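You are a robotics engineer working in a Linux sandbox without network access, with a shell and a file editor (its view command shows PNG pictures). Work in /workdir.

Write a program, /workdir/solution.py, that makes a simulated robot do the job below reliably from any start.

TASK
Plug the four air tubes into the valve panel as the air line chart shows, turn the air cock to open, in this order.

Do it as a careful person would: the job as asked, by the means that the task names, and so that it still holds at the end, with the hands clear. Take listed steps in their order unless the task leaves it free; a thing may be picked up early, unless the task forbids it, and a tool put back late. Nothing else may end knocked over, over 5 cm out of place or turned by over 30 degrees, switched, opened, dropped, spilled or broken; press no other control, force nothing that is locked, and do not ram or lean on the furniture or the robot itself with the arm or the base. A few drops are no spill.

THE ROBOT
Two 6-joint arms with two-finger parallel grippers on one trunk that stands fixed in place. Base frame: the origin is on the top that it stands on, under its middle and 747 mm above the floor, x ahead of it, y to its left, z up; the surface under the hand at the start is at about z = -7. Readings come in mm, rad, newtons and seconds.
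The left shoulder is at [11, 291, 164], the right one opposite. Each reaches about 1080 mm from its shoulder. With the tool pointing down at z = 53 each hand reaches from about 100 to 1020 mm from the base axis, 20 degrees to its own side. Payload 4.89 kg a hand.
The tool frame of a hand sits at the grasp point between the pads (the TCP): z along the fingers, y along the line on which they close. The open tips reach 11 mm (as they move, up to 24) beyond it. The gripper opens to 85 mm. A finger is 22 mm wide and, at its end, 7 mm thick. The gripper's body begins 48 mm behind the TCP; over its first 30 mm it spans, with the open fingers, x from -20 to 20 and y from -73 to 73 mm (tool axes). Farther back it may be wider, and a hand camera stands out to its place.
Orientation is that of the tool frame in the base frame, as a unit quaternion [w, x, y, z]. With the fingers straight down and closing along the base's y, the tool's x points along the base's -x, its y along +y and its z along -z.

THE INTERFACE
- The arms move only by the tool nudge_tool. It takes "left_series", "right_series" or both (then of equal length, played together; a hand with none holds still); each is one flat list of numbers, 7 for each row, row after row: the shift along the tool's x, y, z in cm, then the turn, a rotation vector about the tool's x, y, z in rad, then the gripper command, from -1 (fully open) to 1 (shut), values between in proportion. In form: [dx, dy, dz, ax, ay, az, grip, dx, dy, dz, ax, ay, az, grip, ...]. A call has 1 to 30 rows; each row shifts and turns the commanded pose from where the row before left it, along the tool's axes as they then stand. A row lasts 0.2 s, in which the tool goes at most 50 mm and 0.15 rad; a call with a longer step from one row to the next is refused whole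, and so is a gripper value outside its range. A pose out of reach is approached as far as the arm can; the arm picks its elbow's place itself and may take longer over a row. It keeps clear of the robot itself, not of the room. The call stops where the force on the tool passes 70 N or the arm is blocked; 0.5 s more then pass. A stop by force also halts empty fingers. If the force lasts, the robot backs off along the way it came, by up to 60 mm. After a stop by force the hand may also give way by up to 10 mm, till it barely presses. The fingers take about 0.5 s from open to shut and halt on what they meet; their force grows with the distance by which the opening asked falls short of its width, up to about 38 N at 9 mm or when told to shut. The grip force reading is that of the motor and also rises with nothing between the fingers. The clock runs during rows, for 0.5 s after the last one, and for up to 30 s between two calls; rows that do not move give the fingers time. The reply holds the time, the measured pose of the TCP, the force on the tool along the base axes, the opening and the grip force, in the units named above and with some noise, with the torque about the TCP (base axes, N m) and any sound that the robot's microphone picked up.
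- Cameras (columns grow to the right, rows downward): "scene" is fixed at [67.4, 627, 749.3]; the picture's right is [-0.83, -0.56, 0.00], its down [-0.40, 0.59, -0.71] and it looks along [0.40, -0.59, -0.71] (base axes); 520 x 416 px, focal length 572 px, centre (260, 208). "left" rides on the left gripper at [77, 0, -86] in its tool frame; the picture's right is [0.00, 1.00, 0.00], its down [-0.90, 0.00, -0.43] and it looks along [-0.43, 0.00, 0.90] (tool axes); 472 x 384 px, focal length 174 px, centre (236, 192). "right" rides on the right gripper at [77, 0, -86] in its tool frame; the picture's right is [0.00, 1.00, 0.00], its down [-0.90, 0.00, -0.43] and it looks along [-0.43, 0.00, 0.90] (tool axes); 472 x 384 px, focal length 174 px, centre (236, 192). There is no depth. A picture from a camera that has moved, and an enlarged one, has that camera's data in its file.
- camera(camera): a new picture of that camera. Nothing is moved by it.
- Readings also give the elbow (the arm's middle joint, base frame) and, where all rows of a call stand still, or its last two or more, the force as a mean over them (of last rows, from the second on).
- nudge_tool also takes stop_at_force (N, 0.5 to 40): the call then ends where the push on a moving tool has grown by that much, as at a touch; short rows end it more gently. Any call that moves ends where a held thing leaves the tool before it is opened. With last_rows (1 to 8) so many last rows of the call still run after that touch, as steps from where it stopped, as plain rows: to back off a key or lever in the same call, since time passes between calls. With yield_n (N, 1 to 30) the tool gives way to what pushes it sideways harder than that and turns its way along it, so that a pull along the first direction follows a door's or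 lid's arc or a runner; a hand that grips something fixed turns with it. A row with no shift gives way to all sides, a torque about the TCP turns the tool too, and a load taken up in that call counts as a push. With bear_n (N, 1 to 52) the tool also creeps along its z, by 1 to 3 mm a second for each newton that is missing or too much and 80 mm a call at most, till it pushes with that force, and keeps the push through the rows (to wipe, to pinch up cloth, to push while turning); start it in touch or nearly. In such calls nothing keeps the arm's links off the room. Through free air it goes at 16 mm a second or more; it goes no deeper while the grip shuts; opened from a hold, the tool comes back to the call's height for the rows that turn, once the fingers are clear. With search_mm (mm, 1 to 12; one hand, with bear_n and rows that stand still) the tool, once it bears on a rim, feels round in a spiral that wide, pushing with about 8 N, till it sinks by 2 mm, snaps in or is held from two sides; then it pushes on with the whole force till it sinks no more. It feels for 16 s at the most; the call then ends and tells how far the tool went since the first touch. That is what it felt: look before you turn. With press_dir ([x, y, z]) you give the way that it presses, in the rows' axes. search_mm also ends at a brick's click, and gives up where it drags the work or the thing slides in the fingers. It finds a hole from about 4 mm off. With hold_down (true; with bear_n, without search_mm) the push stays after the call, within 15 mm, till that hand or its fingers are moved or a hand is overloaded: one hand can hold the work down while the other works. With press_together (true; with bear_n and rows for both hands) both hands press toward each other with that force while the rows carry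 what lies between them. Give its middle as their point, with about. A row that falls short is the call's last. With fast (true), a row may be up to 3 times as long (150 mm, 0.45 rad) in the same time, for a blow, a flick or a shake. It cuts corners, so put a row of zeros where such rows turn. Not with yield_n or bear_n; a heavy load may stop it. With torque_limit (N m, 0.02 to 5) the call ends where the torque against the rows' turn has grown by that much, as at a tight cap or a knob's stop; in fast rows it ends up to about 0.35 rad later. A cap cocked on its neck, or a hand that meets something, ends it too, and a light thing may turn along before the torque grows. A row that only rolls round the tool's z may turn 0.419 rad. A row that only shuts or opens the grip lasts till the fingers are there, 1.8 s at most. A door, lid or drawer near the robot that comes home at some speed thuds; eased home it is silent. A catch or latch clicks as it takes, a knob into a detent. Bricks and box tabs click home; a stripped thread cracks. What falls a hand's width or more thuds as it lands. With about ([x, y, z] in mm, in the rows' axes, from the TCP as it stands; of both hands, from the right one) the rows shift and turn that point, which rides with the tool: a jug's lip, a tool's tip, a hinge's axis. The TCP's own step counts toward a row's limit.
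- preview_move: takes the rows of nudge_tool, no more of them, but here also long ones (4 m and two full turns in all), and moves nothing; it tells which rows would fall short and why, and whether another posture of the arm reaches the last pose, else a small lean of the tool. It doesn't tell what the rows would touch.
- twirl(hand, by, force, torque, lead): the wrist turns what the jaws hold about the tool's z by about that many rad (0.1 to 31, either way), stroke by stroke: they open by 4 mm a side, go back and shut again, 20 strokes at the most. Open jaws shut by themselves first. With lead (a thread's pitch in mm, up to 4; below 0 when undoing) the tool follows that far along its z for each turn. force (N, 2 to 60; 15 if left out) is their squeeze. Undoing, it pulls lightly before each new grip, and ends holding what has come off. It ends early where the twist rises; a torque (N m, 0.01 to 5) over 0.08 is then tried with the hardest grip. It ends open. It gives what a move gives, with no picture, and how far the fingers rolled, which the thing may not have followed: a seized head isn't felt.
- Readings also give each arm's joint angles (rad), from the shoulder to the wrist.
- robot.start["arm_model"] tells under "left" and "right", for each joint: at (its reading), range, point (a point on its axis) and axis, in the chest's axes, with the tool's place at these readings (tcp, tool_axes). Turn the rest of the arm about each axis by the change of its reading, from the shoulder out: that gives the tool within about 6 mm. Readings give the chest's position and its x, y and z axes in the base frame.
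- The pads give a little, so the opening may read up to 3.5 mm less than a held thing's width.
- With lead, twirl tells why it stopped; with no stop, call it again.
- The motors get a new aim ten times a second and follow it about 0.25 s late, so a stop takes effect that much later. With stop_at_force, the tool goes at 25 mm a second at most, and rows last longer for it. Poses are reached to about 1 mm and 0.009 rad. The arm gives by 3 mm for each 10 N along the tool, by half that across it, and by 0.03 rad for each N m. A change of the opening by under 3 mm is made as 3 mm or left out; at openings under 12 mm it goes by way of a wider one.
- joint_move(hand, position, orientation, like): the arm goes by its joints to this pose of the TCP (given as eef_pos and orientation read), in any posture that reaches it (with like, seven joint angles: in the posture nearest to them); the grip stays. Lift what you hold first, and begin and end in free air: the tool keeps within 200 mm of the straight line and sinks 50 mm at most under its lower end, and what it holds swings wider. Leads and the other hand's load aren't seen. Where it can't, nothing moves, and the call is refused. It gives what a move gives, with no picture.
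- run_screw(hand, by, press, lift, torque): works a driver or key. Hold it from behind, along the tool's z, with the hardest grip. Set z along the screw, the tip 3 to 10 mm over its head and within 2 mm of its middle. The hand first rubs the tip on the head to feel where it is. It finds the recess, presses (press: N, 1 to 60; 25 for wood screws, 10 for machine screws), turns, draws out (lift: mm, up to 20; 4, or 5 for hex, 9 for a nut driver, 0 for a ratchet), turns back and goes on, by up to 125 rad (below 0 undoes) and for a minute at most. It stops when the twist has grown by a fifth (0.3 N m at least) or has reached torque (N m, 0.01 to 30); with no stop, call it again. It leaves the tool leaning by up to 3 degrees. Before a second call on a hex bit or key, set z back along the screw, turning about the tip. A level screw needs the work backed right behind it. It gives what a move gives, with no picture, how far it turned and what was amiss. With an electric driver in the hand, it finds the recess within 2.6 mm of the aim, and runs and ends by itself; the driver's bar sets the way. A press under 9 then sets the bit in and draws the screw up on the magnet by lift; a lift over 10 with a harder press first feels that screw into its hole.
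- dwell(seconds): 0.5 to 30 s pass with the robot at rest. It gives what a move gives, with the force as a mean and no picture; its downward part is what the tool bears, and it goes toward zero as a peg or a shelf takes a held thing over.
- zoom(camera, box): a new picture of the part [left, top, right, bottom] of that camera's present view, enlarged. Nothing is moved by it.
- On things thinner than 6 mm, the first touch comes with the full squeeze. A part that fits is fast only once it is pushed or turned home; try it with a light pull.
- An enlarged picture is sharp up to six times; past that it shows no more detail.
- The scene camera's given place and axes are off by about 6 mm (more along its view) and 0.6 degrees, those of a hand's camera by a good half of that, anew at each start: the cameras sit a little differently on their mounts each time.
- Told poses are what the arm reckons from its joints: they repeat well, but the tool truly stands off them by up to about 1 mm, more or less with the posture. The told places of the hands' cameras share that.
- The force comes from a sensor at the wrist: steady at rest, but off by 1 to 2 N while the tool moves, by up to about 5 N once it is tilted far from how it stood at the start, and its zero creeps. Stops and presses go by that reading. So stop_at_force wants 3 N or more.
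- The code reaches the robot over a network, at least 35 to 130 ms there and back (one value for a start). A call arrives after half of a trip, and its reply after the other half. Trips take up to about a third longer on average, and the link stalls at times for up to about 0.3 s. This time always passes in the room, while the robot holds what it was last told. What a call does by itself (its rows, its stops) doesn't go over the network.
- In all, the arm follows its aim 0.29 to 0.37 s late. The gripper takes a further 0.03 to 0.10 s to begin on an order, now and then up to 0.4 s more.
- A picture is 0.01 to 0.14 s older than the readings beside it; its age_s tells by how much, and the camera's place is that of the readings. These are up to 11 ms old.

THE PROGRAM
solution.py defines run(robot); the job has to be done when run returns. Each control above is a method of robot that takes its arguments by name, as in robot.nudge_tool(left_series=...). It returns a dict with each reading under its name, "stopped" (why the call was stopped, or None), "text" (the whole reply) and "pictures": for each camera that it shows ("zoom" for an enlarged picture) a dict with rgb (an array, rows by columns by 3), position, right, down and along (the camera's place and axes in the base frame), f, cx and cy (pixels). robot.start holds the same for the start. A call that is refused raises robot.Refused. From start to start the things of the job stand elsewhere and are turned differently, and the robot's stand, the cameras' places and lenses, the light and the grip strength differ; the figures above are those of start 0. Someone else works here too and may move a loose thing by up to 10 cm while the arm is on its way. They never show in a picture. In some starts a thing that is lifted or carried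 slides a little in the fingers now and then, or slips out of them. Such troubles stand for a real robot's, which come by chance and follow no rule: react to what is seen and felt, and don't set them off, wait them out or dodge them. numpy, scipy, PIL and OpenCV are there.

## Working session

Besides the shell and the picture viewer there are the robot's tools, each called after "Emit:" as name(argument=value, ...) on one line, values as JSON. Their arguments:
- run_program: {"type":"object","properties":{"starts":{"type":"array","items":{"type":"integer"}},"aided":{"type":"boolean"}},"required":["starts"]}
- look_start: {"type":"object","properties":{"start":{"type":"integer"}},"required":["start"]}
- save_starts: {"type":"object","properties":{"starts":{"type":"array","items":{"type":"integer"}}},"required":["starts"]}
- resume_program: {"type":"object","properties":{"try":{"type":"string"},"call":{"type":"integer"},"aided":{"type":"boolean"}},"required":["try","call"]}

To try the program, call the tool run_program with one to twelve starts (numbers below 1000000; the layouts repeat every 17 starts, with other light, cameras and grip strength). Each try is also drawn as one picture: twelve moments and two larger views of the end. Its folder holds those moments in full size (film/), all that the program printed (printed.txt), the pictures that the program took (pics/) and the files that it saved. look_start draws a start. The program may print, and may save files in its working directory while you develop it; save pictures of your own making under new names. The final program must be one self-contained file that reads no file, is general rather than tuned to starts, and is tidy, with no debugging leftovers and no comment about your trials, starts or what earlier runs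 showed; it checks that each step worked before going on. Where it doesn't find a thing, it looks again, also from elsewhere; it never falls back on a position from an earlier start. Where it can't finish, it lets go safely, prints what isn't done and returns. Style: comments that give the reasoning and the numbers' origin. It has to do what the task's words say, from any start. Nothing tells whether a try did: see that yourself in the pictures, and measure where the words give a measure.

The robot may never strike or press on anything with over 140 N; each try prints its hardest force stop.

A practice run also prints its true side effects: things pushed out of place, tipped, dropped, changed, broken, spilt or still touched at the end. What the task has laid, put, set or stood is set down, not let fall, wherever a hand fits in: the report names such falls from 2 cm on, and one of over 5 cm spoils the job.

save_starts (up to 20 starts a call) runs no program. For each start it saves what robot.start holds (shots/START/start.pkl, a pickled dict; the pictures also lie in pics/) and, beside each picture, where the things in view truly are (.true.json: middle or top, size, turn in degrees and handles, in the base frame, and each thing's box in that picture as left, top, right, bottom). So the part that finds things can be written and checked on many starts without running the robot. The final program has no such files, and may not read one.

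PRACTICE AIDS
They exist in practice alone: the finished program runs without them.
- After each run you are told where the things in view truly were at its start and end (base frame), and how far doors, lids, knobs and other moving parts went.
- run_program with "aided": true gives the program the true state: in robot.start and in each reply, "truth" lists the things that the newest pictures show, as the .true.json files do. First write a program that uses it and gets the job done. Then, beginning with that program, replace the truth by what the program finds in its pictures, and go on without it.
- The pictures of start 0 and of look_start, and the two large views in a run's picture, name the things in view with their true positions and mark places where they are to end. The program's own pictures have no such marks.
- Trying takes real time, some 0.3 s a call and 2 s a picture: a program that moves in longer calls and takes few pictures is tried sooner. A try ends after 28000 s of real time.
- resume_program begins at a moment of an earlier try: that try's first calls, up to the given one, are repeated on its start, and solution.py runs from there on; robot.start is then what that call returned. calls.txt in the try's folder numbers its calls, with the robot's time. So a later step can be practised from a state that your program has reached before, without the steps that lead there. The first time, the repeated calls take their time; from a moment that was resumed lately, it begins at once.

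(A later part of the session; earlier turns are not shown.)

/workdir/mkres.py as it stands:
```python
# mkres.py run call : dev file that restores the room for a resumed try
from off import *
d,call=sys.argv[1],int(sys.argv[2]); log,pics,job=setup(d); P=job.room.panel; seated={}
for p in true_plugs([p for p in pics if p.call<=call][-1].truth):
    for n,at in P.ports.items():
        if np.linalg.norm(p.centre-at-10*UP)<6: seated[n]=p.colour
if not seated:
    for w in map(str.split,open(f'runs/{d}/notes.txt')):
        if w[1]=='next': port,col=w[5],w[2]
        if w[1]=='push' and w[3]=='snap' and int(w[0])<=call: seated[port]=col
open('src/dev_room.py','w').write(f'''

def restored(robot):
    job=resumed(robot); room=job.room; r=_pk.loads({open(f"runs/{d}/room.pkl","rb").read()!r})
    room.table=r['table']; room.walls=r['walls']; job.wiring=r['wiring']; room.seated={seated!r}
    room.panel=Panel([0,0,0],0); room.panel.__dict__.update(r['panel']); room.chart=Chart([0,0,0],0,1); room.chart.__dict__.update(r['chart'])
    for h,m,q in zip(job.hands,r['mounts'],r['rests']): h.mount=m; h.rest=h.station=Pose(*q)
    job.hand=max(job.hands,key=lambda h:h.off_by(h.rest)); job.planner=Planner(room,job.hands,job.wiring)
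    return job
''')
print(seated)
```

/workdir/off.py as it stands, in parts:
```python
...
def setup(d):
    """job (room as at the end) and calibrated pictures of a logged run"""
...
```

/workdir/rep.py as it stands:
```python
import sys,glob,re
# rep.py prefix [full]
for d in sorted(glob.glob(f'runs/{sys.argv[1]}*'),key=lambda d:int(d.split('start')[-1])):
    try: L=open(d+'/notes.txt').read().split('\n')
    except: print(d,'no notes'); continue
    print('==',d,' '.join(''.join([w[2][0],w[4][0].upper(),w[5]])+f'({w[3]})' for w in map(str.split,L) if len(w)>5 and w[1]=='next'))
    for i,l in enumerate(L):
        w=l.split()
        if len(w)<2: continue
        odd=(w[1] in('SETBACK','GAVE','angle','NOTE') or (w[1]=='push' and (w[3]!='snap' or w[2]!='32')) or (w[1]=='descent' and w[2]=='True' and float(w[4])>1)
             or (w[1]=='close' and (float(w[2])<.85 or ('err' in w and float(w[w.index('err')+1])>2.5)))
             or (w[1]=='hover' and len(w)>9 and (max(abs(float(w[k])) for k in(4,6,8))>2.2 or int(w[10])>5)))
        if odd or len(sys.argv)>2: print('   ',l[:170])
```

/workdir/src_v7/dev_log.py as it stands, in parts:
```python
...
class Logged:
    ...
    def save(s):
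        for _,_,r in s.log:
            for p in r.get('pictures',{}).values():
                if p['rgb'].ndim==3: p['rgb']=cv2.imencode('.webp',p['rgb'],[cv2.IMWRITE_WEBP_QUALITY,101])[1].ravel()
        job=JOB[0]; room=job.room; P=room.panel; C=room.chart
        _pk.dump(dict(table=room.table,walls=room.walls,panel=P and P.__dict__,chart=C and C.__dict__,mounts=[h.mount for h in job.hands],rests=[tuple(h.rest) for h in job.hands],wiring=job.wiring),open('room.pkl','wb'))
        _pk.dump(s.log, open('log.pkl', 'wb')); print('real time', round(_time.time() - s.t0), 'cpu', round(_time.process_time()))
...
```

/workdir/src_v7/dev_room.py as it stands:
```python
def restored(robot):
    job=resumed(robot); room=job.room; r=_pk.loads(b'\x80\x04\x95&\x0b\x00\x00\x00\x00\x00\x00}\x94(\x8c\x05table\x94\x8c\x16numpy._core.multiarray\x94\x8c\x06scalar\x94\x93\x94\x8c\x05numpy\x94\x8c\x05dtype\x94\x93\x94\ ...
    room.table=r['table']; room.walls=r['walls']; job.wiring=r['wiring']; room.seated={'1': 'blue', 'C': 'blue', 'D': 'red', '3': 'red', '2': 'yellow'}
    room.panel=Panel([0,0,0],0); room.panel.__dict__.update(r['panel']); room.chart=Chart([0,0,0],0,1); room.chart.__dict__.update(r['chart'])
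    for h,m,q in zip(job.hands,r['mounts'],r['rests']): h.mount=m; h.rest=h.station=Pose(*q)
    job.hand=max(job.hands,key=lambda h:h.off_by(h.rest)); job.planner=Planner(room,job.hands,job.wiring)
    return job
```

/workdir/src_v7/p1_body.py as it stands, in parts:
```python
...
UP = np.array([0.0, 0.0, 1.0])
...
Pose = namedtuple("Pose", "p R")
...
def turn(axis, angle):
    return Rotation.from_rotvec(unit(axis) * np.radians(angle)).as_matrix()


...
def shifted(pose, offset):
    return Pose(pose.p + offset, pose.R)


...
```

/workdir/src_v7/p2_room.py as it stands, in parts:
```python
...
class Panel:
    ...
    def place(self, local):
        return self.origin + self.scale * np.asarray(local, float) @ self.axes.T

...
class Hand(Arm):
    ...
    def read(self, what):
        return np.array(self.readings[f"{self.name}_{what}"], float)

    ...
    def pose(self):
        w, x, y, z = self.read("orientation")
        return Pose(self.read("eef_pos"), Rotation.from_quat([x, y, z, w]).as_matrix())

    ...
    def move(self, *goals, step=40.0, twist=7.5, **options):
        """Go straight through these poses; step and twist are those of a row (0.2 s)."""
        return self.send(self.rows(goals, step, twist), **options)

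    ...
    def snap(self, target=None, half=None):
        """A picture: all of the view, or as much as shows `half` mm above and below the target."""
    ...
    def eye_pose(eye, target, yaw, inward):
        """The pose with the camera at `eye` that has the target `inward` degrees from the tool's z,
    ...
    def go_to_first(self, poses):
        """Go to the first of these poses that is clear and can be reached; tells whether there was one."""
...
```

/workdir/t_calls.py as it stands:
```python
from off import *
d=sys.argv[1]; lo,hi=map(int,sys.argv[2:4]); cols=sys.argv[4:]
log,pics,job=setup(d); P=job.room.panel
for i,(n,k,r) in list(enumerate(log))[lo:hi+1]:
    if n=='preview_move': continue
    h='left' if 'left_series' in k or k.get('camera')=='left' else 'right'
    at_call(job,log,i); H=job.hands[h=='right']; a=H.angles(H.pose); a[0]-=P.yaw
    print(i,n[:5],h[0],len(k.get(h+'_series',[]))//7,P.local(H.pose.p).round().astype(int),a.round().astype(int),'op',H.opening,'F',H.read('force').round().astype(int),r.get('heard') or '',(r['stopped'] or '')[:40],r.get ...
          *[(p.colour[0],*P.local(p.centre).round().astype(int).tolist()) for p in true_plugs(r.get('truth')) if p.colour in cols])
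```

Emit:
run_program(starts=[1020,1021,1022,1025,1026,1028,1029,1031,1049,1034,1035,1036])

```text
start 1020: the program ran to its end; ended at 773 s after 457 calls; force stops 0; side effects: none; picture: runs/037_start1020/film.png
truly, at the start (base frame, mm): blue air tube middle [402.0, 107.0, -2.0]; blue air plug middle [392.0, 307.0, -1.0], turned 7.0 degrees; blue air plug middle [370.0, -90.0, 0.0], turned -177.0 degrees; yellow air tube middle [404.0, -102.0, -3.0]; yellow air plug middle [399.0, 96.0, -1.0], turned -147.0 degrees; yellow air plug middle [457.0, -292.0, -1.0], turned 18.0 degrees; red air tube middle [457.0, 65.0, -3.0]; red air plug middle [491.0, 262.0, -1.0], turned 162.0 degrees; red air plug middle [458.0, -134.0, -1.0], turned -6.0 degrees; green air tube middle [492.0, -2.0, -3.0]; green air plug middle [490.0, 199.0, -1.0], turned 175.0 degrees; green air plug middle [498.0, -202.0, -1.0], turned -8.0 degrees; air cock middle [263.0, -228.0, 37.0], turned to 0.0 degrees (shut 0.0, open 90.0); air line chart middle [630.0, 104.0, 118.0], turned -95.0 degrees
truly, at the end (base frame, mm): blue air tube middle [256.0, 44.0, 138.0]; blue air plug middle [235.0, 99.0, 51.0], turned 153.0 degrees; blue air plug middle [252.0, -67.0, 51.0], turned -49.0 degrees; yellow air tube middle [258.0, 167.0, 144.0]; yellow air plug middle [242.0, 234.0, 51.0], turned 128.0 degrees; yellow air plug middle [237.0, 65.0, 51.0], turned -49.0 degrees; red air tube middle [256.0, -65.0, 150.0]; red air plug middle [254.0, -138.0, 51.0], turned -151.0 degrees; red air plug middle [238.0, 30.0, 52.0], turned 68.0 degrees; green air tube middle [269.0, 72.0, 145.0]; green air plug middle [239.0, -4.0, 51.0], turned -176.0 degrees; green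 air plug middle [245.0, 162.0, 51.0], turned 96.0 degrees; air cock middle [292.0, -256.0, 37.0], turned to 90.0 degrees (shut 0.0, open 90.0)
truly, parts that move: air cock turns from 0 (shut) to 90 (open) degrees: 0 at the start, 0 to 90 on the way, 90 at the end
real time 1059 cpu 74

start 1021: the program ran to its end; ended at 543 s after 308 calls; force stops 0; side effects: none; picture: runs/037_start1021/film.png
truly, at the start (base frame, mm): blue air tube middle [383.0, -87.0, 2.0]; blue air plug middle [372.0, 114.0, 5.0], turned -174.0 degrees; blue air plug middle [371.0, -288.0, 5.0], turned -6.0 degrees; yellow air tube middle [339.0, -10.0, 2.0]; yellow air plug middle [357.0, 189.0, 5.0], turned -1.0 degrees; yellow air plug middle [298.0, -204.0, 5.0], turned 176.0 degrees; red air tube middle [397.0, -65.0, 4.0]; red air plug middle [463.0, 125.0, 5.0], turned -20.0 degrees; red air plug middle [327.0, -255.0, 5.0], turned 159.0 degrees; green air tube middle [550.0, 16.0, 2.0]; green air plug middle [570.0, 213.0, 5.0], turned -177.0 degrees; green air plug middle [485.0, -174.0, 5.0], turned -26.0 degrees; air cock middle [201.0, -233.0, 44.0], turned to 0.0 degrees (shut 0.0, open 90.0); air line chart middle [641.0, -73.0, 132.0], turned -105.0 degrees
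truly, at the end (base frame, mm): blue air tube middle [260.0, 43.0, 140.0]; blue air plug middle [258.0, 100.0, 58.0], turned 129.0 degrees; blue air plug middle [232.0, -69.0, 58.0], turned -50.0 degrees; yellow air tube middle [272.0, 157.0, 158.0]; yellow air plug middle [300.0, 232.0, 58.0], turned 125.0 degrees; yellow air plug middle [250.0, 65.0, 58.0], turned -55.0 degrees; red air tube middle [242.0, -46.0, 156.0]; red air plug middle [216.0, -141.0, 58.0], turned 147.0 degrees; red air plug middle [242.0, 31.0, 58.0], turned -88.0 degrees; green air tube middle [263.0, 72.0, 158.0]; green air plug middle [284.0, 160.0, 58.0], turned -155.0 degrees; green air plug middle [235.0, -4.0, 58.0], turned -14.0 degrees; air cock middle [223.0, -268.0, 44.0], turned to 90.0 degrees (shut 0.0, open 90.0)
truly, parts that move: air cock turns from 0 (shut) to 90 (open) degrees: 0 at the start, 0 to 90 on the way, 90 at the end
real time 681 cpu 39

start 1022: the program ran to its end; ended at 540 s after 314 calls; force stops 0; side effects: none; picture: runs/037_start1022/film.png
truly, at the start (base frame, mm): blue air tube middle [322.0, 74.0, 1.0]; blue air plug middle [323.0, 275.0, 3.0], turned -7.0 degrees; blue air plug middle [336.0, -127.0, 3.0], turned -174.0 degrees; yellow air tube middle [369.0, 98.0, 1.0]; yellow air plug middle [362.0, 299.0, 3.0], turned 2.0 degrees; yellow air plug middle [373.0, -104.0, 3.0], turned -180.0 degrees; red air tube middle [411.0, 122.0, 3.0]; red air plug middle [417.0, 321.0, 4.0], turned -10.0 degrees; red air plug middle [423.0, -79.0, 3.0], turned -175.0 degrees; green air tube middle [402.0, 30.0, 3.0]; green air plug middle [415.0, 217.0, 4.0], turned -61.0 degrees; green air plug middle [403.0, -167.0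, 3.0], turned 8.0 degrees; air cock middle [256.0, -214.0, 41.0], turned to 0.0 degrees (shut 0.0, open 90.0); air line chart middle [603.0, 119.0, 133.0], turned -84.0 degrees
truly, at the end (base frame, mm): blue air tube middle [219.0, 71.0, 106.0]; blue air plug middle [214.0, 110.0, 55.0], turned 156.0 degrees; blue air plug middle [238.0, -53.0, 55.0], turned -26.0 degrees; yellow air tube middle [210.0, 167.0, 155.0]; yellow air plug middle [217.0, 76.0, 55.0], turned 156.0 degrees; yellow air plug middle [217.0, 245.0, 55.0], turned -29.0 degrees; red air tube middle [241.0, -25.0, 151.0]; red air plug middle [220.0, 42.0, 55.0], turned 175.0 degrees; red air plug middle [243.0, -125.0, 55.0], turned -82.0 degrees; green air tube middle [248.0, 104.0, 134.0]; green air plug middle [222.0, 8.0, 55.0], turned 143.0 degrees; green air plug middle [221.0, 174.0, 55.0], turned -43.0 degrees; air cock middle [286.0, -240.0, 41.0], turned to 90.0 degrees (shut 0.0, open 90.0)
truly, parts that move: air cock turns from 0 (shut) to 90 (open) degrees: 0 at the start, 0 to 90 on the way, 90 at the end
real time 704 cpu 44

start 1025: the program ran to its end; ended at 507 s after 314 calls; force stops 0; side effects: none; picture: runs/037_start1025/film.png
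truly, at the start (base frame, mm): blue air tube middle [368.0, 35.0, 1.0]; blue air plug middle [387.0, 236.0, 4.0], turned -179.0 degrees; blue air plug middle [357.0, -165.0, 4.0], turned -4.0 degrees; yellow air tube middle [489.0, 62.0, 1.0]; yellow air plug middle [472.0, 263.0, 4.0], turned -173.0 degrees; yellow air plug middle [471.0, -134.0, 4.0], turned -23.0 degrees; red air tube middle [506.0, 114.0, 1.0]; red air plug middle [502.0, 316.0, 4.0], turned -180.0 degrees; red air plug middle [506.0, -88.0, 4.0], turned -11.0 degrees; green air tube middle [531.0, -58.0, 1.0]; green air plug middle [547.0, 142.0, 4.0], turned -179.0 degrees; green air plug middle [475.0, -251.0, 4.0], turned -25.0 degrees; air cock middle [258.0, -229.0, 43.0], turned to 0.0 degrees (shut 0.0, open 90.0); air line chart middle [649.0, 63.0, 123.0], turned -94.0 degrees
truly, at the end (base frame, mm): blue air tube middle [270.0, 39.0, 152.0]; blue air plug middle [261.0, -63.0, 57.0], turned 95.0 degrees; blue air plug middle [259.0, 108.0, 57.0], turned -31.0 degrees; yellow air tube middle [266.0, 165.0, 158.0]; yellow air plug middle [279.0, 246.0, 57.0], turned -171.0 degrees; yellow air plug middle [257.0, 73.0, 57.0], turned -37.0 degrees; red air tube middle [270.0, -67.0, 153.0]; red air plug middle [257.0, -136.0, 57.0], turned -156.0 degrees; red air plug middle [255.0, 37.0, 57.0], turned 59.0 degrees; green air tube middle [259.0, 94.0, 157.0]; green air plug middle [253.0, 3.0, 57.0], turned 108.0 degrees; green air plug middle [275.0, 172.0, 57.0], turned -32.0 degrees; air cock middle [286.0, -260.0, 43.0], turned to 90.0 degrees (shut 0.0, open 90.0)
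truly, parts that move: air cock turns from 0 (shut) to 90 (open) degrees: 0 at the start, 0 to 90 on the way, 90 at the end
real time 642 cpu 39

start 1026: the program ran to its end; ended at 539 s after 310 calls; force stops 0; side effects: none; picture: runs/037_start1026/film.png
truly, at the start (base frame, mm): blue air tube middle [250.0, 28.0, -5.0]; blue air plug middle [247.0, 230.0, -2.0], turned -3.0 degrees; blue air plug middle [279.0, -170.0, -2.0], turned -162.0 degrees; yellow air tube middle [366.0, -60.0, -2.0]; yellow air plug middle [297.0, 129.0, -2.0], turned -137.0 degrees; yellow air plug middle [408.0, -257.0, -2.0], turned 7.0 degrees; red air tube middle [353.0, 22.0, -5.0]; red air plug middle [374.0, 223.0, -2.0], turned 172.0 degrees; red air plug middle [344.0, -180.0, -2.0], turned -1.0 degrees; green air tube middle [398.0, 96.0, -5.0]; green air plug middle [382.0, 297.0, -2.0], turned 112.0 degrees; green air plug middle [413.0, -106.0, -2.0], turned 140.0 degrees; air cock middle [202.0, -228.0, 37.0], turned to 0.0 degrees (shut 0.0, open 90.0); air line chart middle [588.0, 31.0, 121.0], turned -86.0 degrees
truly, at the end (base frame, mm): blue air tube middle [178.0, 35.0, 149.0]; blue air plug middle [188.0, -64.0, 51.0], turned 111.0 degrees; blue air plug middle [169.0, 104.0, 51.0], turned -42.0 degrees; yellow air tube middle [171.0, 161.0, 151.0]; yellow air plug middle [174.0, 241.0, 51.0], turned 150.0 degrees; yellow air plug middle [171.0, 69.0, 51.0], turned -21.0 degrees; red air tube middle [189.0, -46.0, 151.0]; red air plug middle [173.0, 34.0, 51.0], turned 152.0 degrees; red air plug middle [192.0, -137.0, 51.0], turned -40.0 degrees; green air tube middle [171.0, 91.0, 152.0]; green air plug middle [174.0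, 0.0, 51.0], turned 134.0 degrees; green air plug middle [177.0, 168.0, 51.0], turned -37.0 degrees; air cock middle [232.0, -256.0, 37.0], turned to 90.0 degrees (shut 0.0, open 90.0)
truly, parts that move: air cock turns from 0 (shut) to 90 (open) degrees: 0 at the start, 0 to 90 on the way, 90 at the end
real time 695 cpu 50

start 1028: the program ran to its end; ended at 559 s after 322 calls; force stops 0; side effects: none; picture: runs/037_start1028/film.png
truly, at the start (base frame, mm): blue air tube middle [436.0, 52.0, -2.0]; blue air plug middle [389.0, 248.0, 0.0], turned -139.0 degrees; blue air plug middle [461.0, -148.0, 0.0], turned 2.0 degrees; yellow air tube middle [403.0, 104.0, -3.0]; yellow air plug middle [419.0, 305.0, 0.0], turned 168.0 degrees; yellow air plug middle [387.0, -97.0, 0.0], turned 13.0 degrees; red air tube middle [495.0, 7.0, -1.0]; red air plug middle [442.0, 201.0, -1.0], turned -166.0 degrees; red air plug middle [554.0, -187.0, -1.0], turned 18.0 degrees; green air tube middle [486.0, -40.0, -1.0]; green air plug middle [497.0, 160.0, 0.0], turned -6.0 degrees; green air plug middle [472.0, -240.0, 0.0], turned -179.0 degrees; air cock middle [260.0, -203.0, 39.0], turned to 0.0 degrees (shut 0.0, open 90.0); air line chart middle [642.0, 115.0, 130.0], turned -93.0 degrees
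truly, at the end (base frame, mm): blue air tube middle [246.0, 58.0, 153.0]; blue air plug middle [239.0, 134.0, 53.0], turned 134.0 degrees; blue air plug middle [252.0, -36.0, 53.0], turned -45.0 degrees; yellow air tube middle [242.0, 193.0, 153.0]; yellow air plug middle [250.0, 272.0, 53.0], turned 143.0 degrees; yellow air plug middle [240.0, 99.0, 53.0], turned -32.0 degrees; red air tube middle [268.0, -43.0, 142.0]; red air plug middle [253.0, -110.0, 53.0], turned -153.0 degrees; red air plug middle [240.0, 63.0, 53.0], turned 30.0 degrees; green air tube middle [252.0, 118.0, 153.0]; green air plug middle [251.0, 199.0, 53.0], turned -81.0 degrees; green air plug middle [241.0, 28.0, 53.0], turned -157.0 degrees; air cock middle [289.0, -232.0, 39.0], turned to 90.0 degrees (shut 0.0, open 90.0)
truly, parts that move: air cock turns from 0 (shut) to 90 (open) degrees: 0 at the start, 0 to 90 on the way, 90 at the end
real time 691 cpu 41

start 1029: the program ran to its end; ended at 641 s after 382 calls; force stops 2, the hardest at 72 N; side effects: none; picture: runs/037_start1029/film.png
truly, at the start (base frame, mm): blue air tube middle [393.0, -70.0, -4.0]; blue air plug middle [327.0, 102.0, -2.0], turned -121.0 degrees; blue air plug middle [387.0, -264.0, -2.0], turned -24.0 degrees; yellow air tube middle [336.0, 40.0, -5.0]; yellow air plug middle [334.0, 242.0, -3.0], turned -173.0 degrees; yellow air plug middle [315.0, -161.0, -3.0], turned -6.0 degrees; red air tube middle [377.0, 149.0, -5.0]; red air plug middle [310.0, 338.0, -3.0], turned -154.0 degrees; red air plug middle [411.0, -50.0, -3.0], turned 5.0 degrees; green air tube middle [424.0, 55.0, -5.0]; green air plug middle [424.0, 256.0, -3.0], turned -9.0 degrees;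 green air plug middle [468.0, -140.0, -3.0], turned -160.0 degrees; air cock middle [264.0, -253.0, 37.0], turned to 0.0 degrees (shut 0.0, open 90.0); air line chart middle [575.0, 117.0, 125.0], turned -76.0 degrees
truly, at the end (base frame, mm): blue air tube middle [275.0, 1.0, 37.0]; blue air plug middle [181.0, 80.0, 52.0], turned 144.0 degrees; blue air plug middle [292.0, -85.0, 2.0], turned -93.0 degrees; yellow air tube middle [178.0, 141.0, 153.0]; yellow air plug middle [188.0, 46.0, 52.0], turned 152.0 degrees; yellow air plug middle [166.0, 222.0, 53.0], turned 3.0 degrees; red air tube middle [245.0, -99.0, 130.0]; red air plug middle [240.0, -161.0, 52.0], turned -141.0 degrees; red air plug middle [195.0, 10.0, 52.0], turned 34.0 degrees; green air tube middle [212.0, 81.0, 144.0]; green air plug middle [201.0, -25.0, 52.0], turned 143.0 degrees; green air plug middle [180.0, 148.0, 52.0], turned -39.0 degrees; air cock middle [264.0, -253.0, 37.0], turned to 0.0 degrees (shut 0.0, open 90.0)
truly, parts that move: air cock turns from 0 (shut) to 90 (open) degrees: 0 at the start, 0 to 0 on the way, 0 at the end
Stopped: the right hand did not arrive: stopped in row 1 (right hand): the force on the tool changed by as much as was asked; the commanded pose now lies on the row's line, as far along as the tool got. Not done: the air cock is not open.
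real time 994 cpu 38

start 1031: the program ran to its end; ended at 998 s after 617 calls; force stops 0; side effects: yellow tube is still touched; picture: runs/037_start1031/film.png
truly, at the start (base frame, mm): blue air tube middle [186.0, 109.0, 4.0]; blue air plug middle [302.0, -57.0, 7.0], turned -147.0 degrees; yellow air tube middle [326.0, -7.0, 6.0]; yellow air plug middle [254.0, 179.0, 7.0], turned 8.0 degrees; yellow air plug middle [440.0, -171.0, 7.0], turned -137.0 degrees; red air tube middle [264.0, 82.0, 4.0]; red air plug middle [138.0, 240.0, 7.0], turned 127.0 degrees; red air plug middle [405.0, -62.0, 7.0], turned 151.0 degrees; green air tube middle [251.0, 147.0, 5.0]; green air plug middle [142.0, 317.0, 7.0], turned -144.0 degrees; green air plug middle [339.0, -34.0, 7.0], turned 1.0 degrees; air cock middle [275.0, -239.0, 46.0], turned to 0.0 degrees (shut 0.0, open 90.0); air line chart middle [444.0, 224.0, 141.0], turned -59.0 degrees
truly, at the end (base frame, mm): blue air tube middle [139.0, -33.0, 91.0]; blue air plug middle [81.0, 43.0, 61.0], turned -103.0 degrees; blue air plug middle [181.0, -99.0, 61.0], turned 74.0 degrees; yellow air tube middle [61.0, 104.0, 32.0]; yellow air plug middle [47.0, -75.0, 15.0], turned -152.0 degrees; yellow air plug middle [6.0, 264.0, 7.0], turned 72.0 degrees; red air tube middle [189.0, -93.0, 157.0]; red air plug middle [220.0, -162.0, 61.0], turned -119.0 degrees; red air plug middle [119.0, -19.0, 61.0], turned 75.0 degrees; green air tube middle [129.0, 19.0, 147.0]; green air plug middle [137.0, -48.0, 61.0], turned -118.0 degrees; green air plug middle [57.0, 105.0, 61.0], turned 76.0 degrees; air cock middle [275.0, -239.0, 46.0], turned to -0.0 degrees (shut 0.0, open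 90.0)
truly, parts that move: air cock turns from 0 (shut) to 90 (open) degrees: 0 at the start, 0 to 0 on the way, -0 at the end
Stopped: no loose plug was found where a hand can take it. Not done: no tube is in port A, 2; the air cock is not open.
real time 1506 cpu 119

start 1049: the program ran to its end; ended at 623 s after 375 calls; force stops 0; side effects: none; picture: runs/037_start1049/film.png
truly, at the start (base frame, mm): blue air tube middle [272.0, 190.0, -4.0]; blue air plug middle [256.0, 389.0, -1.0], turned -5.0 degrees; blue air plug middle [332.0, 1.0, -1.0], turned -146.0 degrees; yellow air tube middle [456.0, 67.0, -4.0]; yellow air plug middle [338.0, 227.0, -1.0], turned -122.0 degrees; yellow air plug middle [562.0, -102.0, -1.0], turned 25.0 degrees; red air tube middle [385.0, 172.0, -1.0]; red air plug middle [367.0, 373.0, -1.0], turned 7.0 degrees; red air plug middle [392.0, -28.0, -1.0], turned 179.0 degrees; green air tube middle [497.0, 64.0, -1.0]; green air plug middle [402.0, 236.0, -1.0], turned -161.0 degrees; green air plug middle [618.0, -89.0, 0.0], turned -70.0 degrees; air cock middle [276.0, -156.0, 36.0], turned to 0.0 degrees (shut 0.0, open 90.0); air line chart middle [583.0, 226.0, 127.0], turned -81.0 degrees
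truly, at the end (base frame, mm): blue air tube middle [225.0, 92.0, 148.0]; blue air plug middle [239.0, -1.0, 50.0], turned 111.0 degrees; blue air plug middle [194.0, 156.0, 50.0], turned -40.0 degrees; yellow air tube middle [201.0, 197.0, 146.0]; yellow air plug middle [179.0, 288.0, 50.0], turned -159.0 degrees; yellow air plug middle [201.0, 123.0, 50.0], turned 60.0 degrees; red air tube middle [243.0, 2.0, 147.0]; red air plug middle [208.0, 90.0, 50.0], turned -117.0 degrees; red air plug middle [253.0, -70.0, 50.0], turned 42.0 degrees; green air tube middle [235.0, 125.0, 132.0]; green air plug middle [215.0, 57.0, 50.0], turned -76.0 degrees; green air plug middle [193.0, 219.0, 50.0], turned 39.0 degrees; air cock middle [309.0, -177.0, 36.0], turned to 90.0 degrees (shut 0.0, open 90.0)
truly, parts that move: air cock turns from 0 (shut) to 90 (open) degrees: 0 at the start, 0 to 90 on the way, 90 at the end
real time 806 cpu 38

start 1034: the program ran to its end; ended at 560 s after 321 calls; force stops 0; side effects: none; picture: runs/037_start1034/film.png
truly, at the start (base frame, mm): blue air tube middle [353.0, -80.0, -5.0]; blue air plug middle [378.0, 120.0, -2.0], turned 177.0 degrees; blue air plug middle [309.0, -277.0, -2.0], turned -14.0 degrees; yellow air tube middle [397.0, -125.0, -2.0]; yellow air plug middle [445.0, 59.0, -2.0], turned -37.0 degrees; yellow air plug middle [431.0, -302.0, 0.0], turned -108.0 degrees; red air tube middle [452.0, 86.0, 2.0]; red air plug middle [509.0, 277.0, -2.0], turned 173.0 degrees; red air plug middle [423.0, -111.0, -2.0], turned -18.0 degrees; green air tube middle [430.0, -30.0, -4.0]; green air plug middle [460.0, 167.0, -2.0], turned -179.0 degrees; green air plug middle [362.0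, -219.0, -2.0], turned -44.0 degrees; air cock middle [198.0, -243.0, 37.0], turned to 0.0 degrees (shut 0.0, open 90.0); air line chart middle [624.0, -26.0, 130.0], turned -99.0 degrees
truly, at the end (base frame, mm): blue air tube middle [238.0, 22.0, 146.0]; blue air plug middle [215.0, -77.0, 52.0], turned 98.0 degrees; blue air plug middle [225.0, 93.0, 52.0], turned -35.0 degrees; yellow air tube middle [250.0, 162.0, 138.0]; yellow air plug middle [221.0, 58.0, 51.0], turned -168.0 degrees; yellow air plug middle [256.0, 228.0, 51.0], turned -64.0 degrees; red air tube middle [224.0, -99.0, 119.0]; red air plug middle [205.0, -150.0, 51.0], turned -161.0 degrees; red air plug middle [216.0, 23.0, 51.0], turned -27.0 degrees; green air tube middle [252.0, 84.0, 145.0]; green air plug middle [246.0, 155.0, 51.0], turned 128.0 degrees; green air plug middle [212.0, -12.0, 51.0], turned -53.0 degrees; air cock middle [224.0, -276.0, 37.0], turned to 90.0 degrees (shut 0.0, open 90.0)
truly, parts that move: air cock turns from 0 (shut) to 90 (open) degrees: 0 at the start, 0 to 90 on the way, 90 at the end
real time 717 cpu 43

start 1035: the program ran to its end; ended at 523 s after 309 calls; force stops 0; side effects: none; picture: runs/037_start1035/film.png
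truly, at the start (base frame, mm): blue air tube middle [235.0, 101.0, -4.0]; blue air plug middle [212.0, 300.0, -2.0], turned 0.0 degrees; blue air plug middle [300.0, -85.0, -2.0], turned -141.0 degrees; yellow air tube middle [352.0, -56.0, -4.0]; yellow air plug middle [336.0, 145.0, -2.0], turned -179.0 degrees; yellow air plug middle [367.0, -256.0, -2.0], turned 1.0 degrees; red air tube middle [340.0, 157.0, -4.0]; red air plug middle [290.0, 352.0, -2.0], turned 13.0 degrees; red air plug middle [388.0, -39.0, -2.0], turned -169.0 degrees; green air tube middle [363.0, 56.0, 2.0]; green air plug middle [327.0, 249.0, -1.0], turned -24.0 degrees; green air plug middle [443.0, -127.0, -1.0], turned -135.0 degrees; air cock middle [237.0, -233.0, 36.0], turned to 0.0 degrees (shut 0.0, open 90.0); air line chart middle [546.0, 73.0, 122.0], turned -78.0 degrees
truly, at the end (base frame, mm): blue air tube middle [175.0, -5.0, 150.0]; blue air plug middle [199.0, -76.0, 50.0], turned -114.0 degrees; blue air plug middle [156.0, 83.0, 50.0], turned 37.0 degrees; yellow air tube middle [152.0, 137.0, 151.0]; yellow air plug middle [141.0, 217.0, 50.0], turned -168.0 degrees; yellow air plug middle [163.0, 50.0, 50.0], turned -24.0 degrees; red air tube middle [212.0, -77.0, 144.0]; red air plug middle [213.0, -146.0, 50.0], turned -137.0 degrees; red air plug middle [169.0, 16.0, 50.0], turned 47.0 degrees; green air tube middle [163.0, 70.0, 151.0]; green air plug middle [176.0, -17.0, 50.0], turned 153.0 degrees; green air plug middle [155.0, 147.0, 50.0], turned -45.0 degrees; air cock middle [270.0, -255.0, 36.0], turned to 90.0 degrees (shut 0.0, open 90.0)
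truly, parts that move: air cock turns from 0 (shut) to 90 (open) degrees: 0 at the start, 0 to 90 on the way, 90 at the end
real time 647 cpu 43

start 1036: the program ran to its end; ended at 612 s after 365 calls; force stops 0; side effects: none; picture: runs/037_start1036/film.png
truly, at the start (base frame, mm): blue air tube middle [313.0, 110.0, 7.0]; blue air plug middle [316.0, 310.0, 5.0], turned -57.0 degrees; blue air plug middle [350.0, -86.0, 5.0], turned -123.0 degrees; yellow air tube middle [399.0, -57.0, 2.0]; yellow air plug middle [429.0, 141.0, 4.0], turned 175.0 degrees; yellow air plug middle [348.0, -252.0, 4.0], turned -17.0 degrees; red air tube middle [327.0, -11.0, 2.0]; red air plug middle [319.0, 190.0, 4.0], turned -178.0 degrees; red air plug middle [337.0, -213.0, 4.0], turned 3.0 degrees; green air tube middle [482.0, 51.0, 2.0]; green air plug middle [484.0, 252.0, 4.0], turned 138.0 degrees; green air plug middle [486.0, -151.0, 4.0], turned 158.0 degrees; air cock middle [265.0, -198.0, 42.0], turned to 0.0 degrees (shut 0.0, open 90.0); air line chart middle [642.0, 57.0, 121.0], turned -86.0 degrees
truly, at the end (base frame, mm): blue air tube middle [262.0, 59.0, 154.0]; blue air plug middle [257.0, -37.0, 56.0], turned 127.0 degrees; blue air plug middle [243.0, 128.0, 56.0], turned -43.0 degrees; yellow air tube middle [247.0, 182.0, 157.0]; yellow air plug middle [253.0, 261.0, 56.0], turned 152.0 degrees; yellow air plug middle [244.0, 93.0, 56.0], turned -28.0 degrees; red air tube middle [269.0, -38.0, 150.0]; red air plug middle [258.0, -108.0, 56.0], turned -144.0 degrees; red air plug middle [244.0, 60.0, 56.0], turned 46.0 degrees; green air tube middle [246.0, 115.0, 156.0]; green air plug middle [245.0, 26.0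, 56.0], turned 122.0 degrees; green air plug middle [254.0, 190.0, 56.0], turned -40.0 degrees; air cock middle [294.0, -226.0, 42.0], turned to 90.0 degrees (shut 0.0, open 90.0)
truly, parts that move: air cock turns from 0 (shut) to 90 (open) degrees: 0 at the start, 0 to 90 on the way, 90 at the end
real time 762 cpu 58
```

```bash
cd /workdir && python rep.py 037 | grep -v -E "angle|NOTE turn" | cut -c1-150; n=$(grep " check " runs/037_start1029/notes.txt | head -1 | cut -d' ' -f1); python t_calls.py 037_start1029 $n 382 | cut -c1-130 | head -60
```

```text
== runs/037_start1020 gRB(-1) rLD(-2) rL3(0) gL4(-5) bR1(-1) bRC(0) yLA(-5) yR2(-2) gLB(-25) gR4(0)
    90 SETBACK no loose plug was found where a hand can take it
    94 SETBACK no loose plug was found where a hand can take it
    102 SETBACK no loose plug was found where a hand can take it
    218 SETBACK no loose plug was found where a hand can take it
    226 SETBACK no loose plug was found where a hand can take it
    234 SETBACK no loose plug was found where a hand can take it
    344 push 32 None [1.0, -1.4, -5.4] 8.5 1.9 0.6 1 
    345 push 50 snap None 21.1 3.6 0.2 2 
== runs/037_start1021 yR2(-1) yRA(0) rR3(-3) rRD(0) bR1(0) bLC(0) gLB(-2) gR4(0)
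== runs/037_start1022 bR1(-2) bRC(-3) yR2(-2) yRA(0) rR3(-3) rLD(-2) gRB(-2) gL4(-2)
== runs/037_start1025 gRB(-1) gR4(0) rLD(-1) rL3(0) bR1(-1) bLC(0) yR2(-1) yLA(-3)
== runs/037_start1026 gRB(-1) gR4(-2) bR1(-2) bRC(0) yR2(-2) yRA(0) rRD(-3) rL3(0)
== runs/037_start1028 bR1(-1) bRC(0) yR2(-2) yRA(-1) rLD(-2) rL3(0) gRB(-1) gR4(-7) gR4(0)
    278 SETBACK the green plug is not where it was seen
== runs/037_start1029 rLD(-1) rL3(0) bLC(-1) bL1(0) yR2(-3) yLA(-2) gRB(-3) gR4(-1)
    291 NOTE held back 55 [1.  0.2 0. ] 15.0
    293 NOTE held back 100 [1.  0.2 0. ] 17.0
    295 NOTE held back 30 [ 1.   0.2 -0.3] 23.0
    297 NOTE held back 55 [0.8 1.2 0. ] 24.0
    299 NOTE held back 55 [ 1.2 -0.8  0. ] 24.0
    301 NOTE held back 80 [0. 0. 1.] 24.0
    305 SETBACK the right hand did not arrive: stopped in row 2 (right hand): the force on the tool changed by as much as was asked; the commanded pos
    307 NOTE held back 55 [1.  0.2 0. ] 4.0
    309 NOTE held back 100 [1.  0.2 0. ] 4.0
    311 NOTE held back 30 [ 1.   0.2 -0.3] 4.0
    313 NOTE held back 55 [0.8 1.2 0. ] 4.0
    315 NOTE held back 55 [ 1.2 -0.8  0. ] 6.0
    317 NOTE held back 80 [0. 0. 1.] 8.0
    321 SETBACK the right hand did not arrive: stopped in row 2 (right hand): the force on the tool changed by as much as was asked; the commanded pos
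    323 NOTE held back 100 [1.  0.2 0. ] 2.0
    325 NOTE held back 30 [ 1.   0.2 -0.3] 1.0
    327 NOTE held back 55 [0.8 1.2 0. ] 1.0
    329 NOTE held back 55 [ 1.2 -0.8  0. ] 1.0
    331 NOTE held back 80 [0. 0. 1.] 3.0
    333 NOTE held back 55 [1.  0.2 0. ] 2.0
    337 SETBACK the right hand did not arrive: stopped in row 1 (right hand): the force on the tool changed by as much as was asked; the commanded pos
    339 NOTE held back 30 [ 1.   0.2 -0.3] 9.0
    341 NOTE held back 55 [0.8 1.2 0. ] 9.0
    343 NOTE held back 55 [ 1.2 -0.8  0. ] 9.0
    345 NOTE held back 80 [0. 0. 1.] 8.0
    347 NOTE held back 55 [1.  0.2 0. ] 9.0
    349 NOTE held back 100 [1.  0.2 0. ] 9.0
    353 SETBACK the right hand did not arrive: stopped in row 1 (right hand): the force on the tool changed by as much as was asked; the commanded pos
    355 NOTE held back 55 [0.8 1.2 0. ] 3.0
    357 NOTE held back 55 [ 1.2 -0.8  0. ] 4.0
    359 NOTE held back 80 [0. 0. 1.] 4.0
    361 NOTE held back 55 [1.  0.2 0. ] 5.0
    363 NOTE held back 100 [1.  0.2 0. ] 3.0
    365 NOTE held back 30 [ 1.   0.2 -0.3] 5.0
    369 SETBACK the right hand did not arrive: stopped in row 1 (right hand): the force on the tool changed by as much as was asked; the commanded pos
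    371 NOTE held back 55 [1.  0.2 0. ] 10.0
    373 NOTE held back 100 [1.  0.2 0. ] 10.0
    375 NOTE held back 30 [ 1.   0.2 -0.3] 11.0
    377 NOTE held back 55 [0.8 1.2 0. ] 15.0
== runs/037_start1031 bRC(-3) bL1(0) yR2(-23) yL2(-33) yL2(-43) gL4(-7) gLB(-1) rLD(-3) rL3(0) yL2(-42) yR2(-55) yLA(-29)
    153 SETBACK no loose plug was found where a hand can take it
    157 SETBACK no loose plug was found where a hand can take it
    165 SETBACK no loose plug was found where a hand can take it
    225 SETBACK no loose plug was found where a hand can take it
    233 SETBACK no loose plug was found where a hand can take it
    241 SETBACK no loose plug was found where a hand can take it
    289 push 32 None [2.5, 0.6, -12.7] 8.0 1.1 0.6 2 : it sank and bears ag
    290 push 50 None None 9.0 -0.6 0.9 3 
    294 push 52 None None 20.7 1.3 0.5 1 
    295 SETBACK the yellow plug did not click into port 2
    465 SETBACK no loose plug was found where a hand can take it
    473 SETBACK no loose plug was found where a hand can take it
    481 SETBACK no loose plug was found where a hand can take it
    549 SETBACK no room for the left hand at the yellow plug
    559 SETBACK no loose plug was found where a hand can take it
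    567 SETBACK no loose plug was found where a hand can take it
    574 SETBACK the left hand did not arrive: stopped in row 7 (left hand): the held thing left the tool; the commanded pose is now the measured one
    583 SETBACK no loose plug was found where a hand can take it
    591 SETBACK no loose plug was found where a hand can take it
    599 SETBACK no loose plug was found where a hand can take it
    607 SETBACK no loose plug was found where a hand can take it
    615 SETBACK no loose plug was found where a hand can take it
== runs/037_start1034 bR1(-1) bLC(0) rLD(-3) rR3(-4) gRB(0) gL4(0) yRA(-1) yR2(-7)
    272 SETBACK no loose plug was found where a hand can take it
    276 SETBACK no loose plug was found where a hand can take it
== runs/037_start1035 bLC(-4) bL1(0) gRB(-5) gR4(0) rLD(-3) rL3(0) yR2(-4) yRA(-4)
    153 close 0.84 [-0.8 -5.9  5.3] [0. 0.] 
    163 push 32 None [-0.1, -1.2, -6.8] 9.0 2.1 0.9 1 ): it sank and bears a
    164 push 50 snap None 18.7 0.5 0.8 1 
== runs/037_start1036 gRB(-1) gL4(0) yR2(-1) yRA(0) bR1(-3) bLC(0) rRD(-11) rR3(-5) rL~(-28) rLD(-4) rL3(0)
    245 SETBACK no room for the right hand at the red plug
    257 SETBACK no room for the right hand at the red plug
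== runs/037_start1049 rLD(-1) rL3(0) bR1(-5) bRC(-9) yL2(-7) yRA(-1) gL4(-2) gRB(0)
    255 NOTE beside [ 377. -282.  -45.] 
    255 NOTE freeing [44, 56, 76, 80, 86] 2 25.0Traceback (most recent call last):
  File "/workdir/t_calls.py", line 2, in <module>
    d=sys.argv[1]; lo,hi=map(int,sys.argv[2:4]); cols=sys.argv[4:]
                   ^^^^^
ValueError: not enough values to unpack (expected 2, got 1)
```

```bash
cd /workdir && grep " next " runs/037_start1029/notes.txt | tail -1; python t_calls.py 037_start1029 283 308 | cut -c1-95; python t_calls.py 037_start1029 309 382 | grep -E "pop|thud|limit" | cut -c1-120; ls runs/037_start1029/film; cat > src/x_look.py <<'EOF'
def run(robot):
    job=restored(robot)
    try:
        h=job.hand; h.move(shifted(h.pose,-18*h.pose.R[:,2]),step=5); h.snap(); o=h.other; h.station=h.pose; t=h.pose.p-20*h.pose.R[:,2]
        for e in ((60,250,330),(-60,120,380),(200,300,250)):
            if o.go_to_first(o.eye_pose(job.room.panel.place(e)+z*UP,t,job.room.panel.yaw+y,10) for z in (0,60,120) for y in (90,45,0,135,-45)): o.snap(t,80)
    finally: ROBOT.save()
EOF
python mkres.py 037_start1029 290; ./build.sh src/dev_log.py src/dev_note.py src/dev_resume.py src/dev_room.py src/x_look.py
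```

```text
274 next green -1 right 4 swing -25.0 lay None slant 37 landed r 295 b 52 (lay 20.0) nose 27 tilt 27 z 12
283 nudge r 1 [184 343 -21] [204  13   0] op 14.1 F [0 0 0]   468.7
284 nudge r 4 [184 343  29] [204  13   0] op 14.1 F [ 0  0 -1]   470.2
286 nudge r 19 [ 89 -92  67] [155 -53   0] op 14.1 F [-1  4  0]   474.9
287 nudge r 7 [ 16 -61  42] [155 -53   0] op 14.1 F [0 2 1]   477.1
288 nudge r 1 [ 16 -60  42] [155 -53   0] op 14.1 F [0 2 0]   478.0
289 nudge r 3 [ 16 -60  21] [155 -53   0] op 14.1 F [-1  3  1] snap stopped in row 3 (right han
290 nudge r 1 [ 16 -60  21] [155 -53   0] op 21.3 F [-2  3  1]   484.7
291 nudge r 12 [ 27 -65  30] [155 -53  -1] op 20.7 F [-4  4 -2]  stopped in row 6 (right hand):
292 nudge r 1 [ 17 -61  21] [155 -53   0] op 21.3 F [-1  2  1]   487.5
293 nudge r 20 [ 28 -65  31] [155 -53  -1] op 20.7 F [-4  4 -2]  stopped in row 6 (right hand):
294 nudge r 2 [ 18 -62  22] [156 -53   1] op 21.3 F [-2  1  1]   490.5
295 nudge r 6 [ 32 -69  35] [155 -53   1] op 20.7 F [-5  5 -2]  stopped in row 6 (right hand): 
296 nudge r 2 [ 20 -63  22] [156 -53   1] op 21.3 F [-2  2  0]   493.7
297 nudge r 12 [ 33 -69  34] [156 -53   1] op 20.7 F [-6  5 -1]  stopped in row 7 (right hand):
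298 nudge r 2 [ 21 -65  22] [156 -52   2] op 21.3 F [-1  2  0]   496.9
299 nudge r 11 [ 34 -70  33] [156 -53   2] op 20.7 F [-6  5 -1]  stopped in row 6 (right hand):
300 nudge r 2 [ 22 -66  22] [156 -53   2] op 21.3 F [-1  2  0]   499.9
301 nudge r 16 [ 33 -70  33] [156 -53   2] op 20.7 F [-6  5 -2]  stopped in row 6 (right hand):
302 nudge r 2 [ 24 -67  23] [157 -53   2] op 21.3 F [-1  2  1]   502.9
304 nudge r 24 [ 22 -57  19] [155 -52   1] op 77.1 F [ -9  28 -10]  stopped in row 2 (right han
305 nudge r 1 [ 22 -63  21] [156 -53   1] op 76.0 F [-20  42 -19]   505.4
306 nudge r 1 [ 25 -73  26] [156 -53   3] op 18.4 F [-3  4 -1]   511.1
307 nudge r 11 [ 29 -74  29] [156 -53   3] op 17.7 F [-5  5 -3]  stopped in row 4 (right hand):
308 nudge r 1 [ 26 -74  26] [157 -52   4] op 18.1 F [-4  3 -1]   513.5
378 nudge r 1 [ 28 -86  27] [164 -54  14] op 19.9 F [-2  3  1] pop  610.9
380 nudge r 25 [ 154 -177   60] [164 -54  14] op 19.9 F [-2  2  1] thud  619.8
00_0s.png
01_24s.png
02_55s.png
03_92s.png
04_122s.png
05_159s.png
06_208s.png
07_265s.png
08_334s.png
09_440s.png
10_544s.png
11_641s.png
{'D': 'red', '3': 'red', 'C': 'blue', '1': 'blue', '2': 'yellow', 'A': 'yellow', 'B': 'green', '4': 'green'}
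```

Emit:
resume_program(try="037_start1029", call=290)

```text
start 1029: the program ran to its end; ended at 499 s after 14 calls; force stops 0; side effects: blue tube is still touched; picture: runs/038_start1029/film.png
truly, at the start (base frame, mm): blue air tube middle [393.0, -70.0, -4.0]; blue air plug middle [327.0, 102.0, -2.0], turned -121.0 degrees; blue air plug middle [387.0, -264.0, -2.0], turned -24.0 degrees; yellow air tube middle [336.0, 40.0, -5.0]; yellow air plug middle [334.0, 242.0, -3.0], turned -173.0 degrees; yellow air plug middle [315.0, -161.0, -3.0], turned -6.0 degrees; red air tube middle [377.0, 149.0, -5.0]; red air plug middle [310.0, 338.0, -3.0], turned -154.0 degrees; red air plug middle [411.0, -50.0, -3.0], turned 5.0 degrees; green air tube middle [424.0, 55.0, -5.0]; green air plug middle [424.0, 256.0, -3.0], turned -9.0 degrees; green air plug middle [468.0, -140.0, -3.0], turned -160.0 degrees; air cock middle [264.0, -253.0, 37.0], turned to 0.0 degrees (shut 0.0, open 90.0); air line chart middle [575.0, 117.0, 125.0], turned -76.0 degrees
truly, at the end (base frame, mm): blue air tube middle [239.0, -29.0, 96.0]; blue air plug middle [181.0, 81.0, 52.0], turned 146.0 degrees; blue air plug middle [226.0, -88.0, 52.0], turned 89.0 degrees; yellow air tube middle [171.0, 140.0, 152.0]; yellow air plug middle [188.0, 46.0, 52.0], turned 150.0 degrees; yellow air plug middle [166.0, 222.0, 53.0], turned 3.0 degrees; red air tube middle [245.0, -99.0, 129.0]; red air plug middle [240.0, -161.0, 52.0], turned -141.0 degrees; red air plug middle [194.0, 10.0, 52.0], turned 33.0 degrees; green air tube middle [213.0, 81.0, 143.0]; green air plug middle [202.0, -25.0, 52.0], turned 148.0 degrees; green air plug middle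 [180.0, 148.0, 52.0], turned -39.0 degrees; air cock middle [264.0, -253.0, 37.0], turned to 0.0 degrees (shut 0.0, open 90.0); air line chart middle [575.0, 117.0, 125.0], turned -76.0 degrees
truly, parts that move: air cock turns from 0 (shut) to 90 (open) degrees: 0 at the start, 0 to 0 on the way, 0 at the end
real time 31 cpu 1
```

```bash
cd /workdir && python - <<'EOF'
from off import *
log,pics,job=setup('038_start1029')
log2,pics2,_=setup('037_start1029')
ims=[p.rgb for p in pics]+[p.rgb for p in pics2 if 268<=p.call<=274][1::2]
while len(ims)%3: ims.append(ims[0]*0)
cv2.imwrite('v/a.png',np.vstack([np.hstack(ims[i:i+3]) for i in range(0,len(ims),3)])[...,::-1])
EOF
```

```text
(no output)
```

View /workdir/v/a.png

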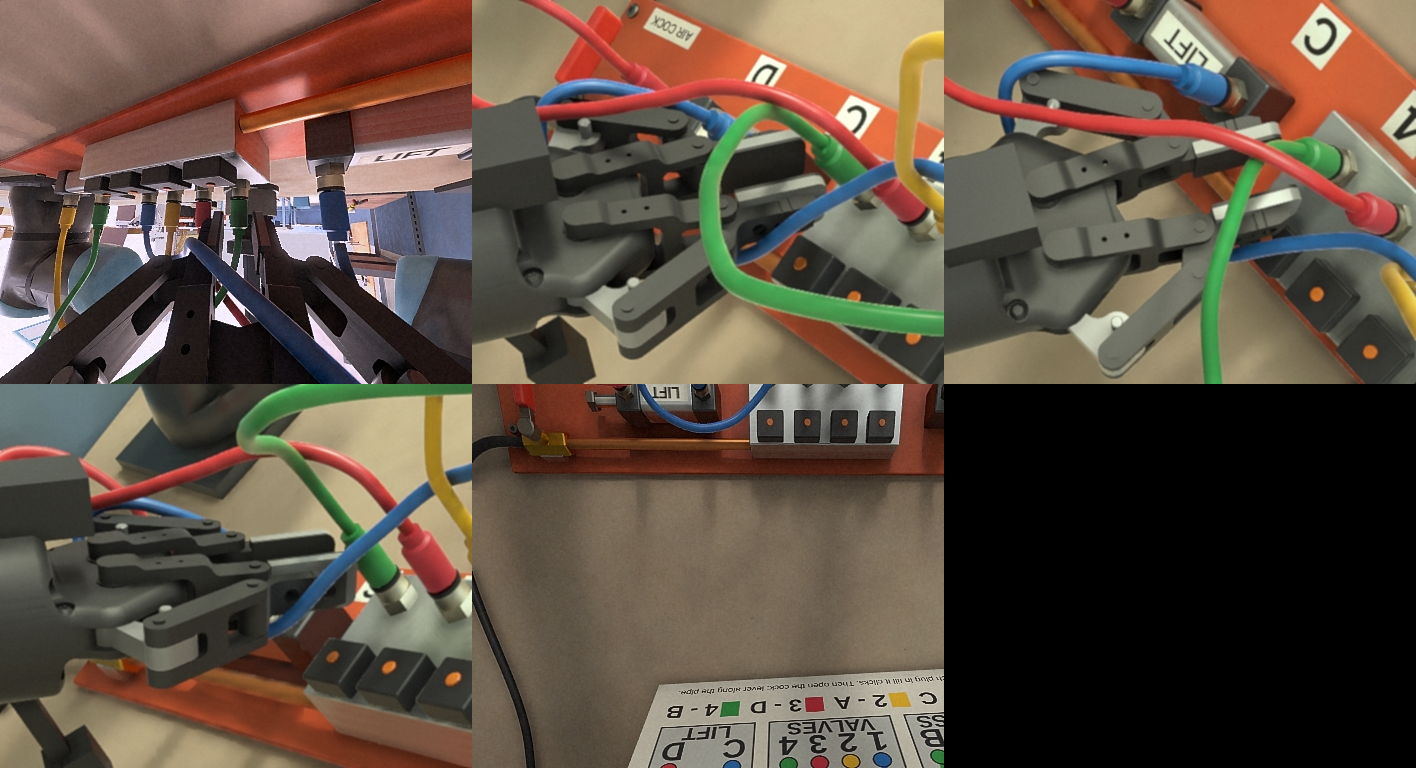

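```bash
cd /workdir && cat > src/x_esc.py <<'EOF'
def run(robot):
    job=restored(robot)
    try:
        h=job.hand; s=h.pose; x,y,z=s.R.T; P=job.room.panel; out=P.axes[:,0]
        def go(name,poses):
            tr=[]
            for q in poses:
                tr.insert(0,h.pose); t0=h.read('torque'); f0=h.read('force')
                if h.move(q,step=5,twist=3,stop_at_force=10)['stopped']:
                    print(name,'held leg',len(tr),'at',((h.pose.p-s.p)@s.R).round(),'F',((h.read('force')-f0)@s.R).round(),'T',((h.read('torque')-t0)@s.R).round(2)); h.move(*tr[:-1],s,step=10); return False
            print(name,'FREE'); return True
        def way(off,roll=0,yaw=0):
            a=Pose(s.p+off,turn(UP,yaw)@turn(z,roll)@s.R); b=shifted(a,-55*a.R[:,2]); return [a,b,shifted(b,120*out)]
        print('y is',(y@P.axes).round(1))
        for name,w in WAYS:
            if go(name,eval(w)): break
    finally: ROBOT.save()
WAYS=[('plain','way(-5*z)'),('up','way(60*UP)')]
EOF
./build.sh src/dev_log.py src/dev_note.py src/dev_resume.py src/dev_room.py src/x_esc.py
```

```text
(no output)
```

Emit:
resume_program(try="037_start1029", call=290)

```text
start 1029: the program ran to its end; ended at 502 s after 9 calls; force stops 0; side effects: none; picture: runs/039_start1029/film.png
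truly, at the start (base frame, mm): blue air tube middle [393.0, -70.0, -4.0]; blue air plug middle [327.0, 102.0, -2.0], turned -121.0 degrees; blue air plug middle [387.0, -264.0, -2.0], turned -24.0 degrees; yellow air tube middle [336.0, 40.0, -5.0]; yellow air plug middle [334.0, 242.0, -3.0], turned -173.0 degrees; yellow air plug middle [315.0, -161.0, -3.0], turned -6.0 degrees; red air tube middle [377.0, 149.0, -5.0]; red air plug middle [310.0, 338.0, -3.0], turned -154.0 degrees; red air plug middle [411.0, -50.0, -3.0], turned 5.0 degrees; green air tube middle [424.0, 55.0, -5.0]; green air plug middle [424.0, 256.0, -3.0], turned -9.0 degrees; green air plug middle [468.0, -140.0, -3.0], turned -160.0 degrees; air cock middle [264.0, -253.0, 37.0], turned to 0.0 degrees (shut 0.0, open 90.0); air line chart middle [575.0, 117.0, 125.0], turned -76.0 degrees
truly, at the end (base frame, mm): blue air tube middle [227.0, -37.0, 102.0]; blue air plug middle [181.0, 81.0, 52.0], turned 146.0 degrees; blue air plug middle [226.0, -88.0, 52.0], turned 90.0 degrees; yellow air tube middle [173.0, 141.0, 153.0]; yellow air plug middle [188.0, 46.0, 52.0], turned 150.0 degrees; yellow air plug middle [166.0, 222.0, 53.0], turned 3.0 degrees; red air tube middle [244.0, -97.0, 133.0]; red air plug middle [240.0, -161.0, 52.0], turned -141.0 degrees; red air plug middle [195.0, 10.0, 52.0], turned 34.0 degrees; green air tube middle [212.0, 81.0, 144.0]; green air plug middle [202.0, -25.0, 52.0], turned 148.0 degrees; green air plug middle [180.0, 148.0, 52.0], turned -39.0 degrees; air cock middle [264.0, -253.0, 37.0], turned to 0.0 degrees (shut 0.0, open 90.0); air line chart middle [575.0, 117.0, 125.0], turned -76.0 degrees
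truly, parts that move: air cock turns from 0 (shut) to 90 (open) degrees: 0 at the start, 0 to 0 on the way, 0 at the end
y is [-0.4 -0.9 -0. ]
plain held leg 2 at [ -1.  -1. -18.] F [0. 0. 5.] T [ 0.35  0.01 -0.08]
up FREE
real time 35 cpu 0
```

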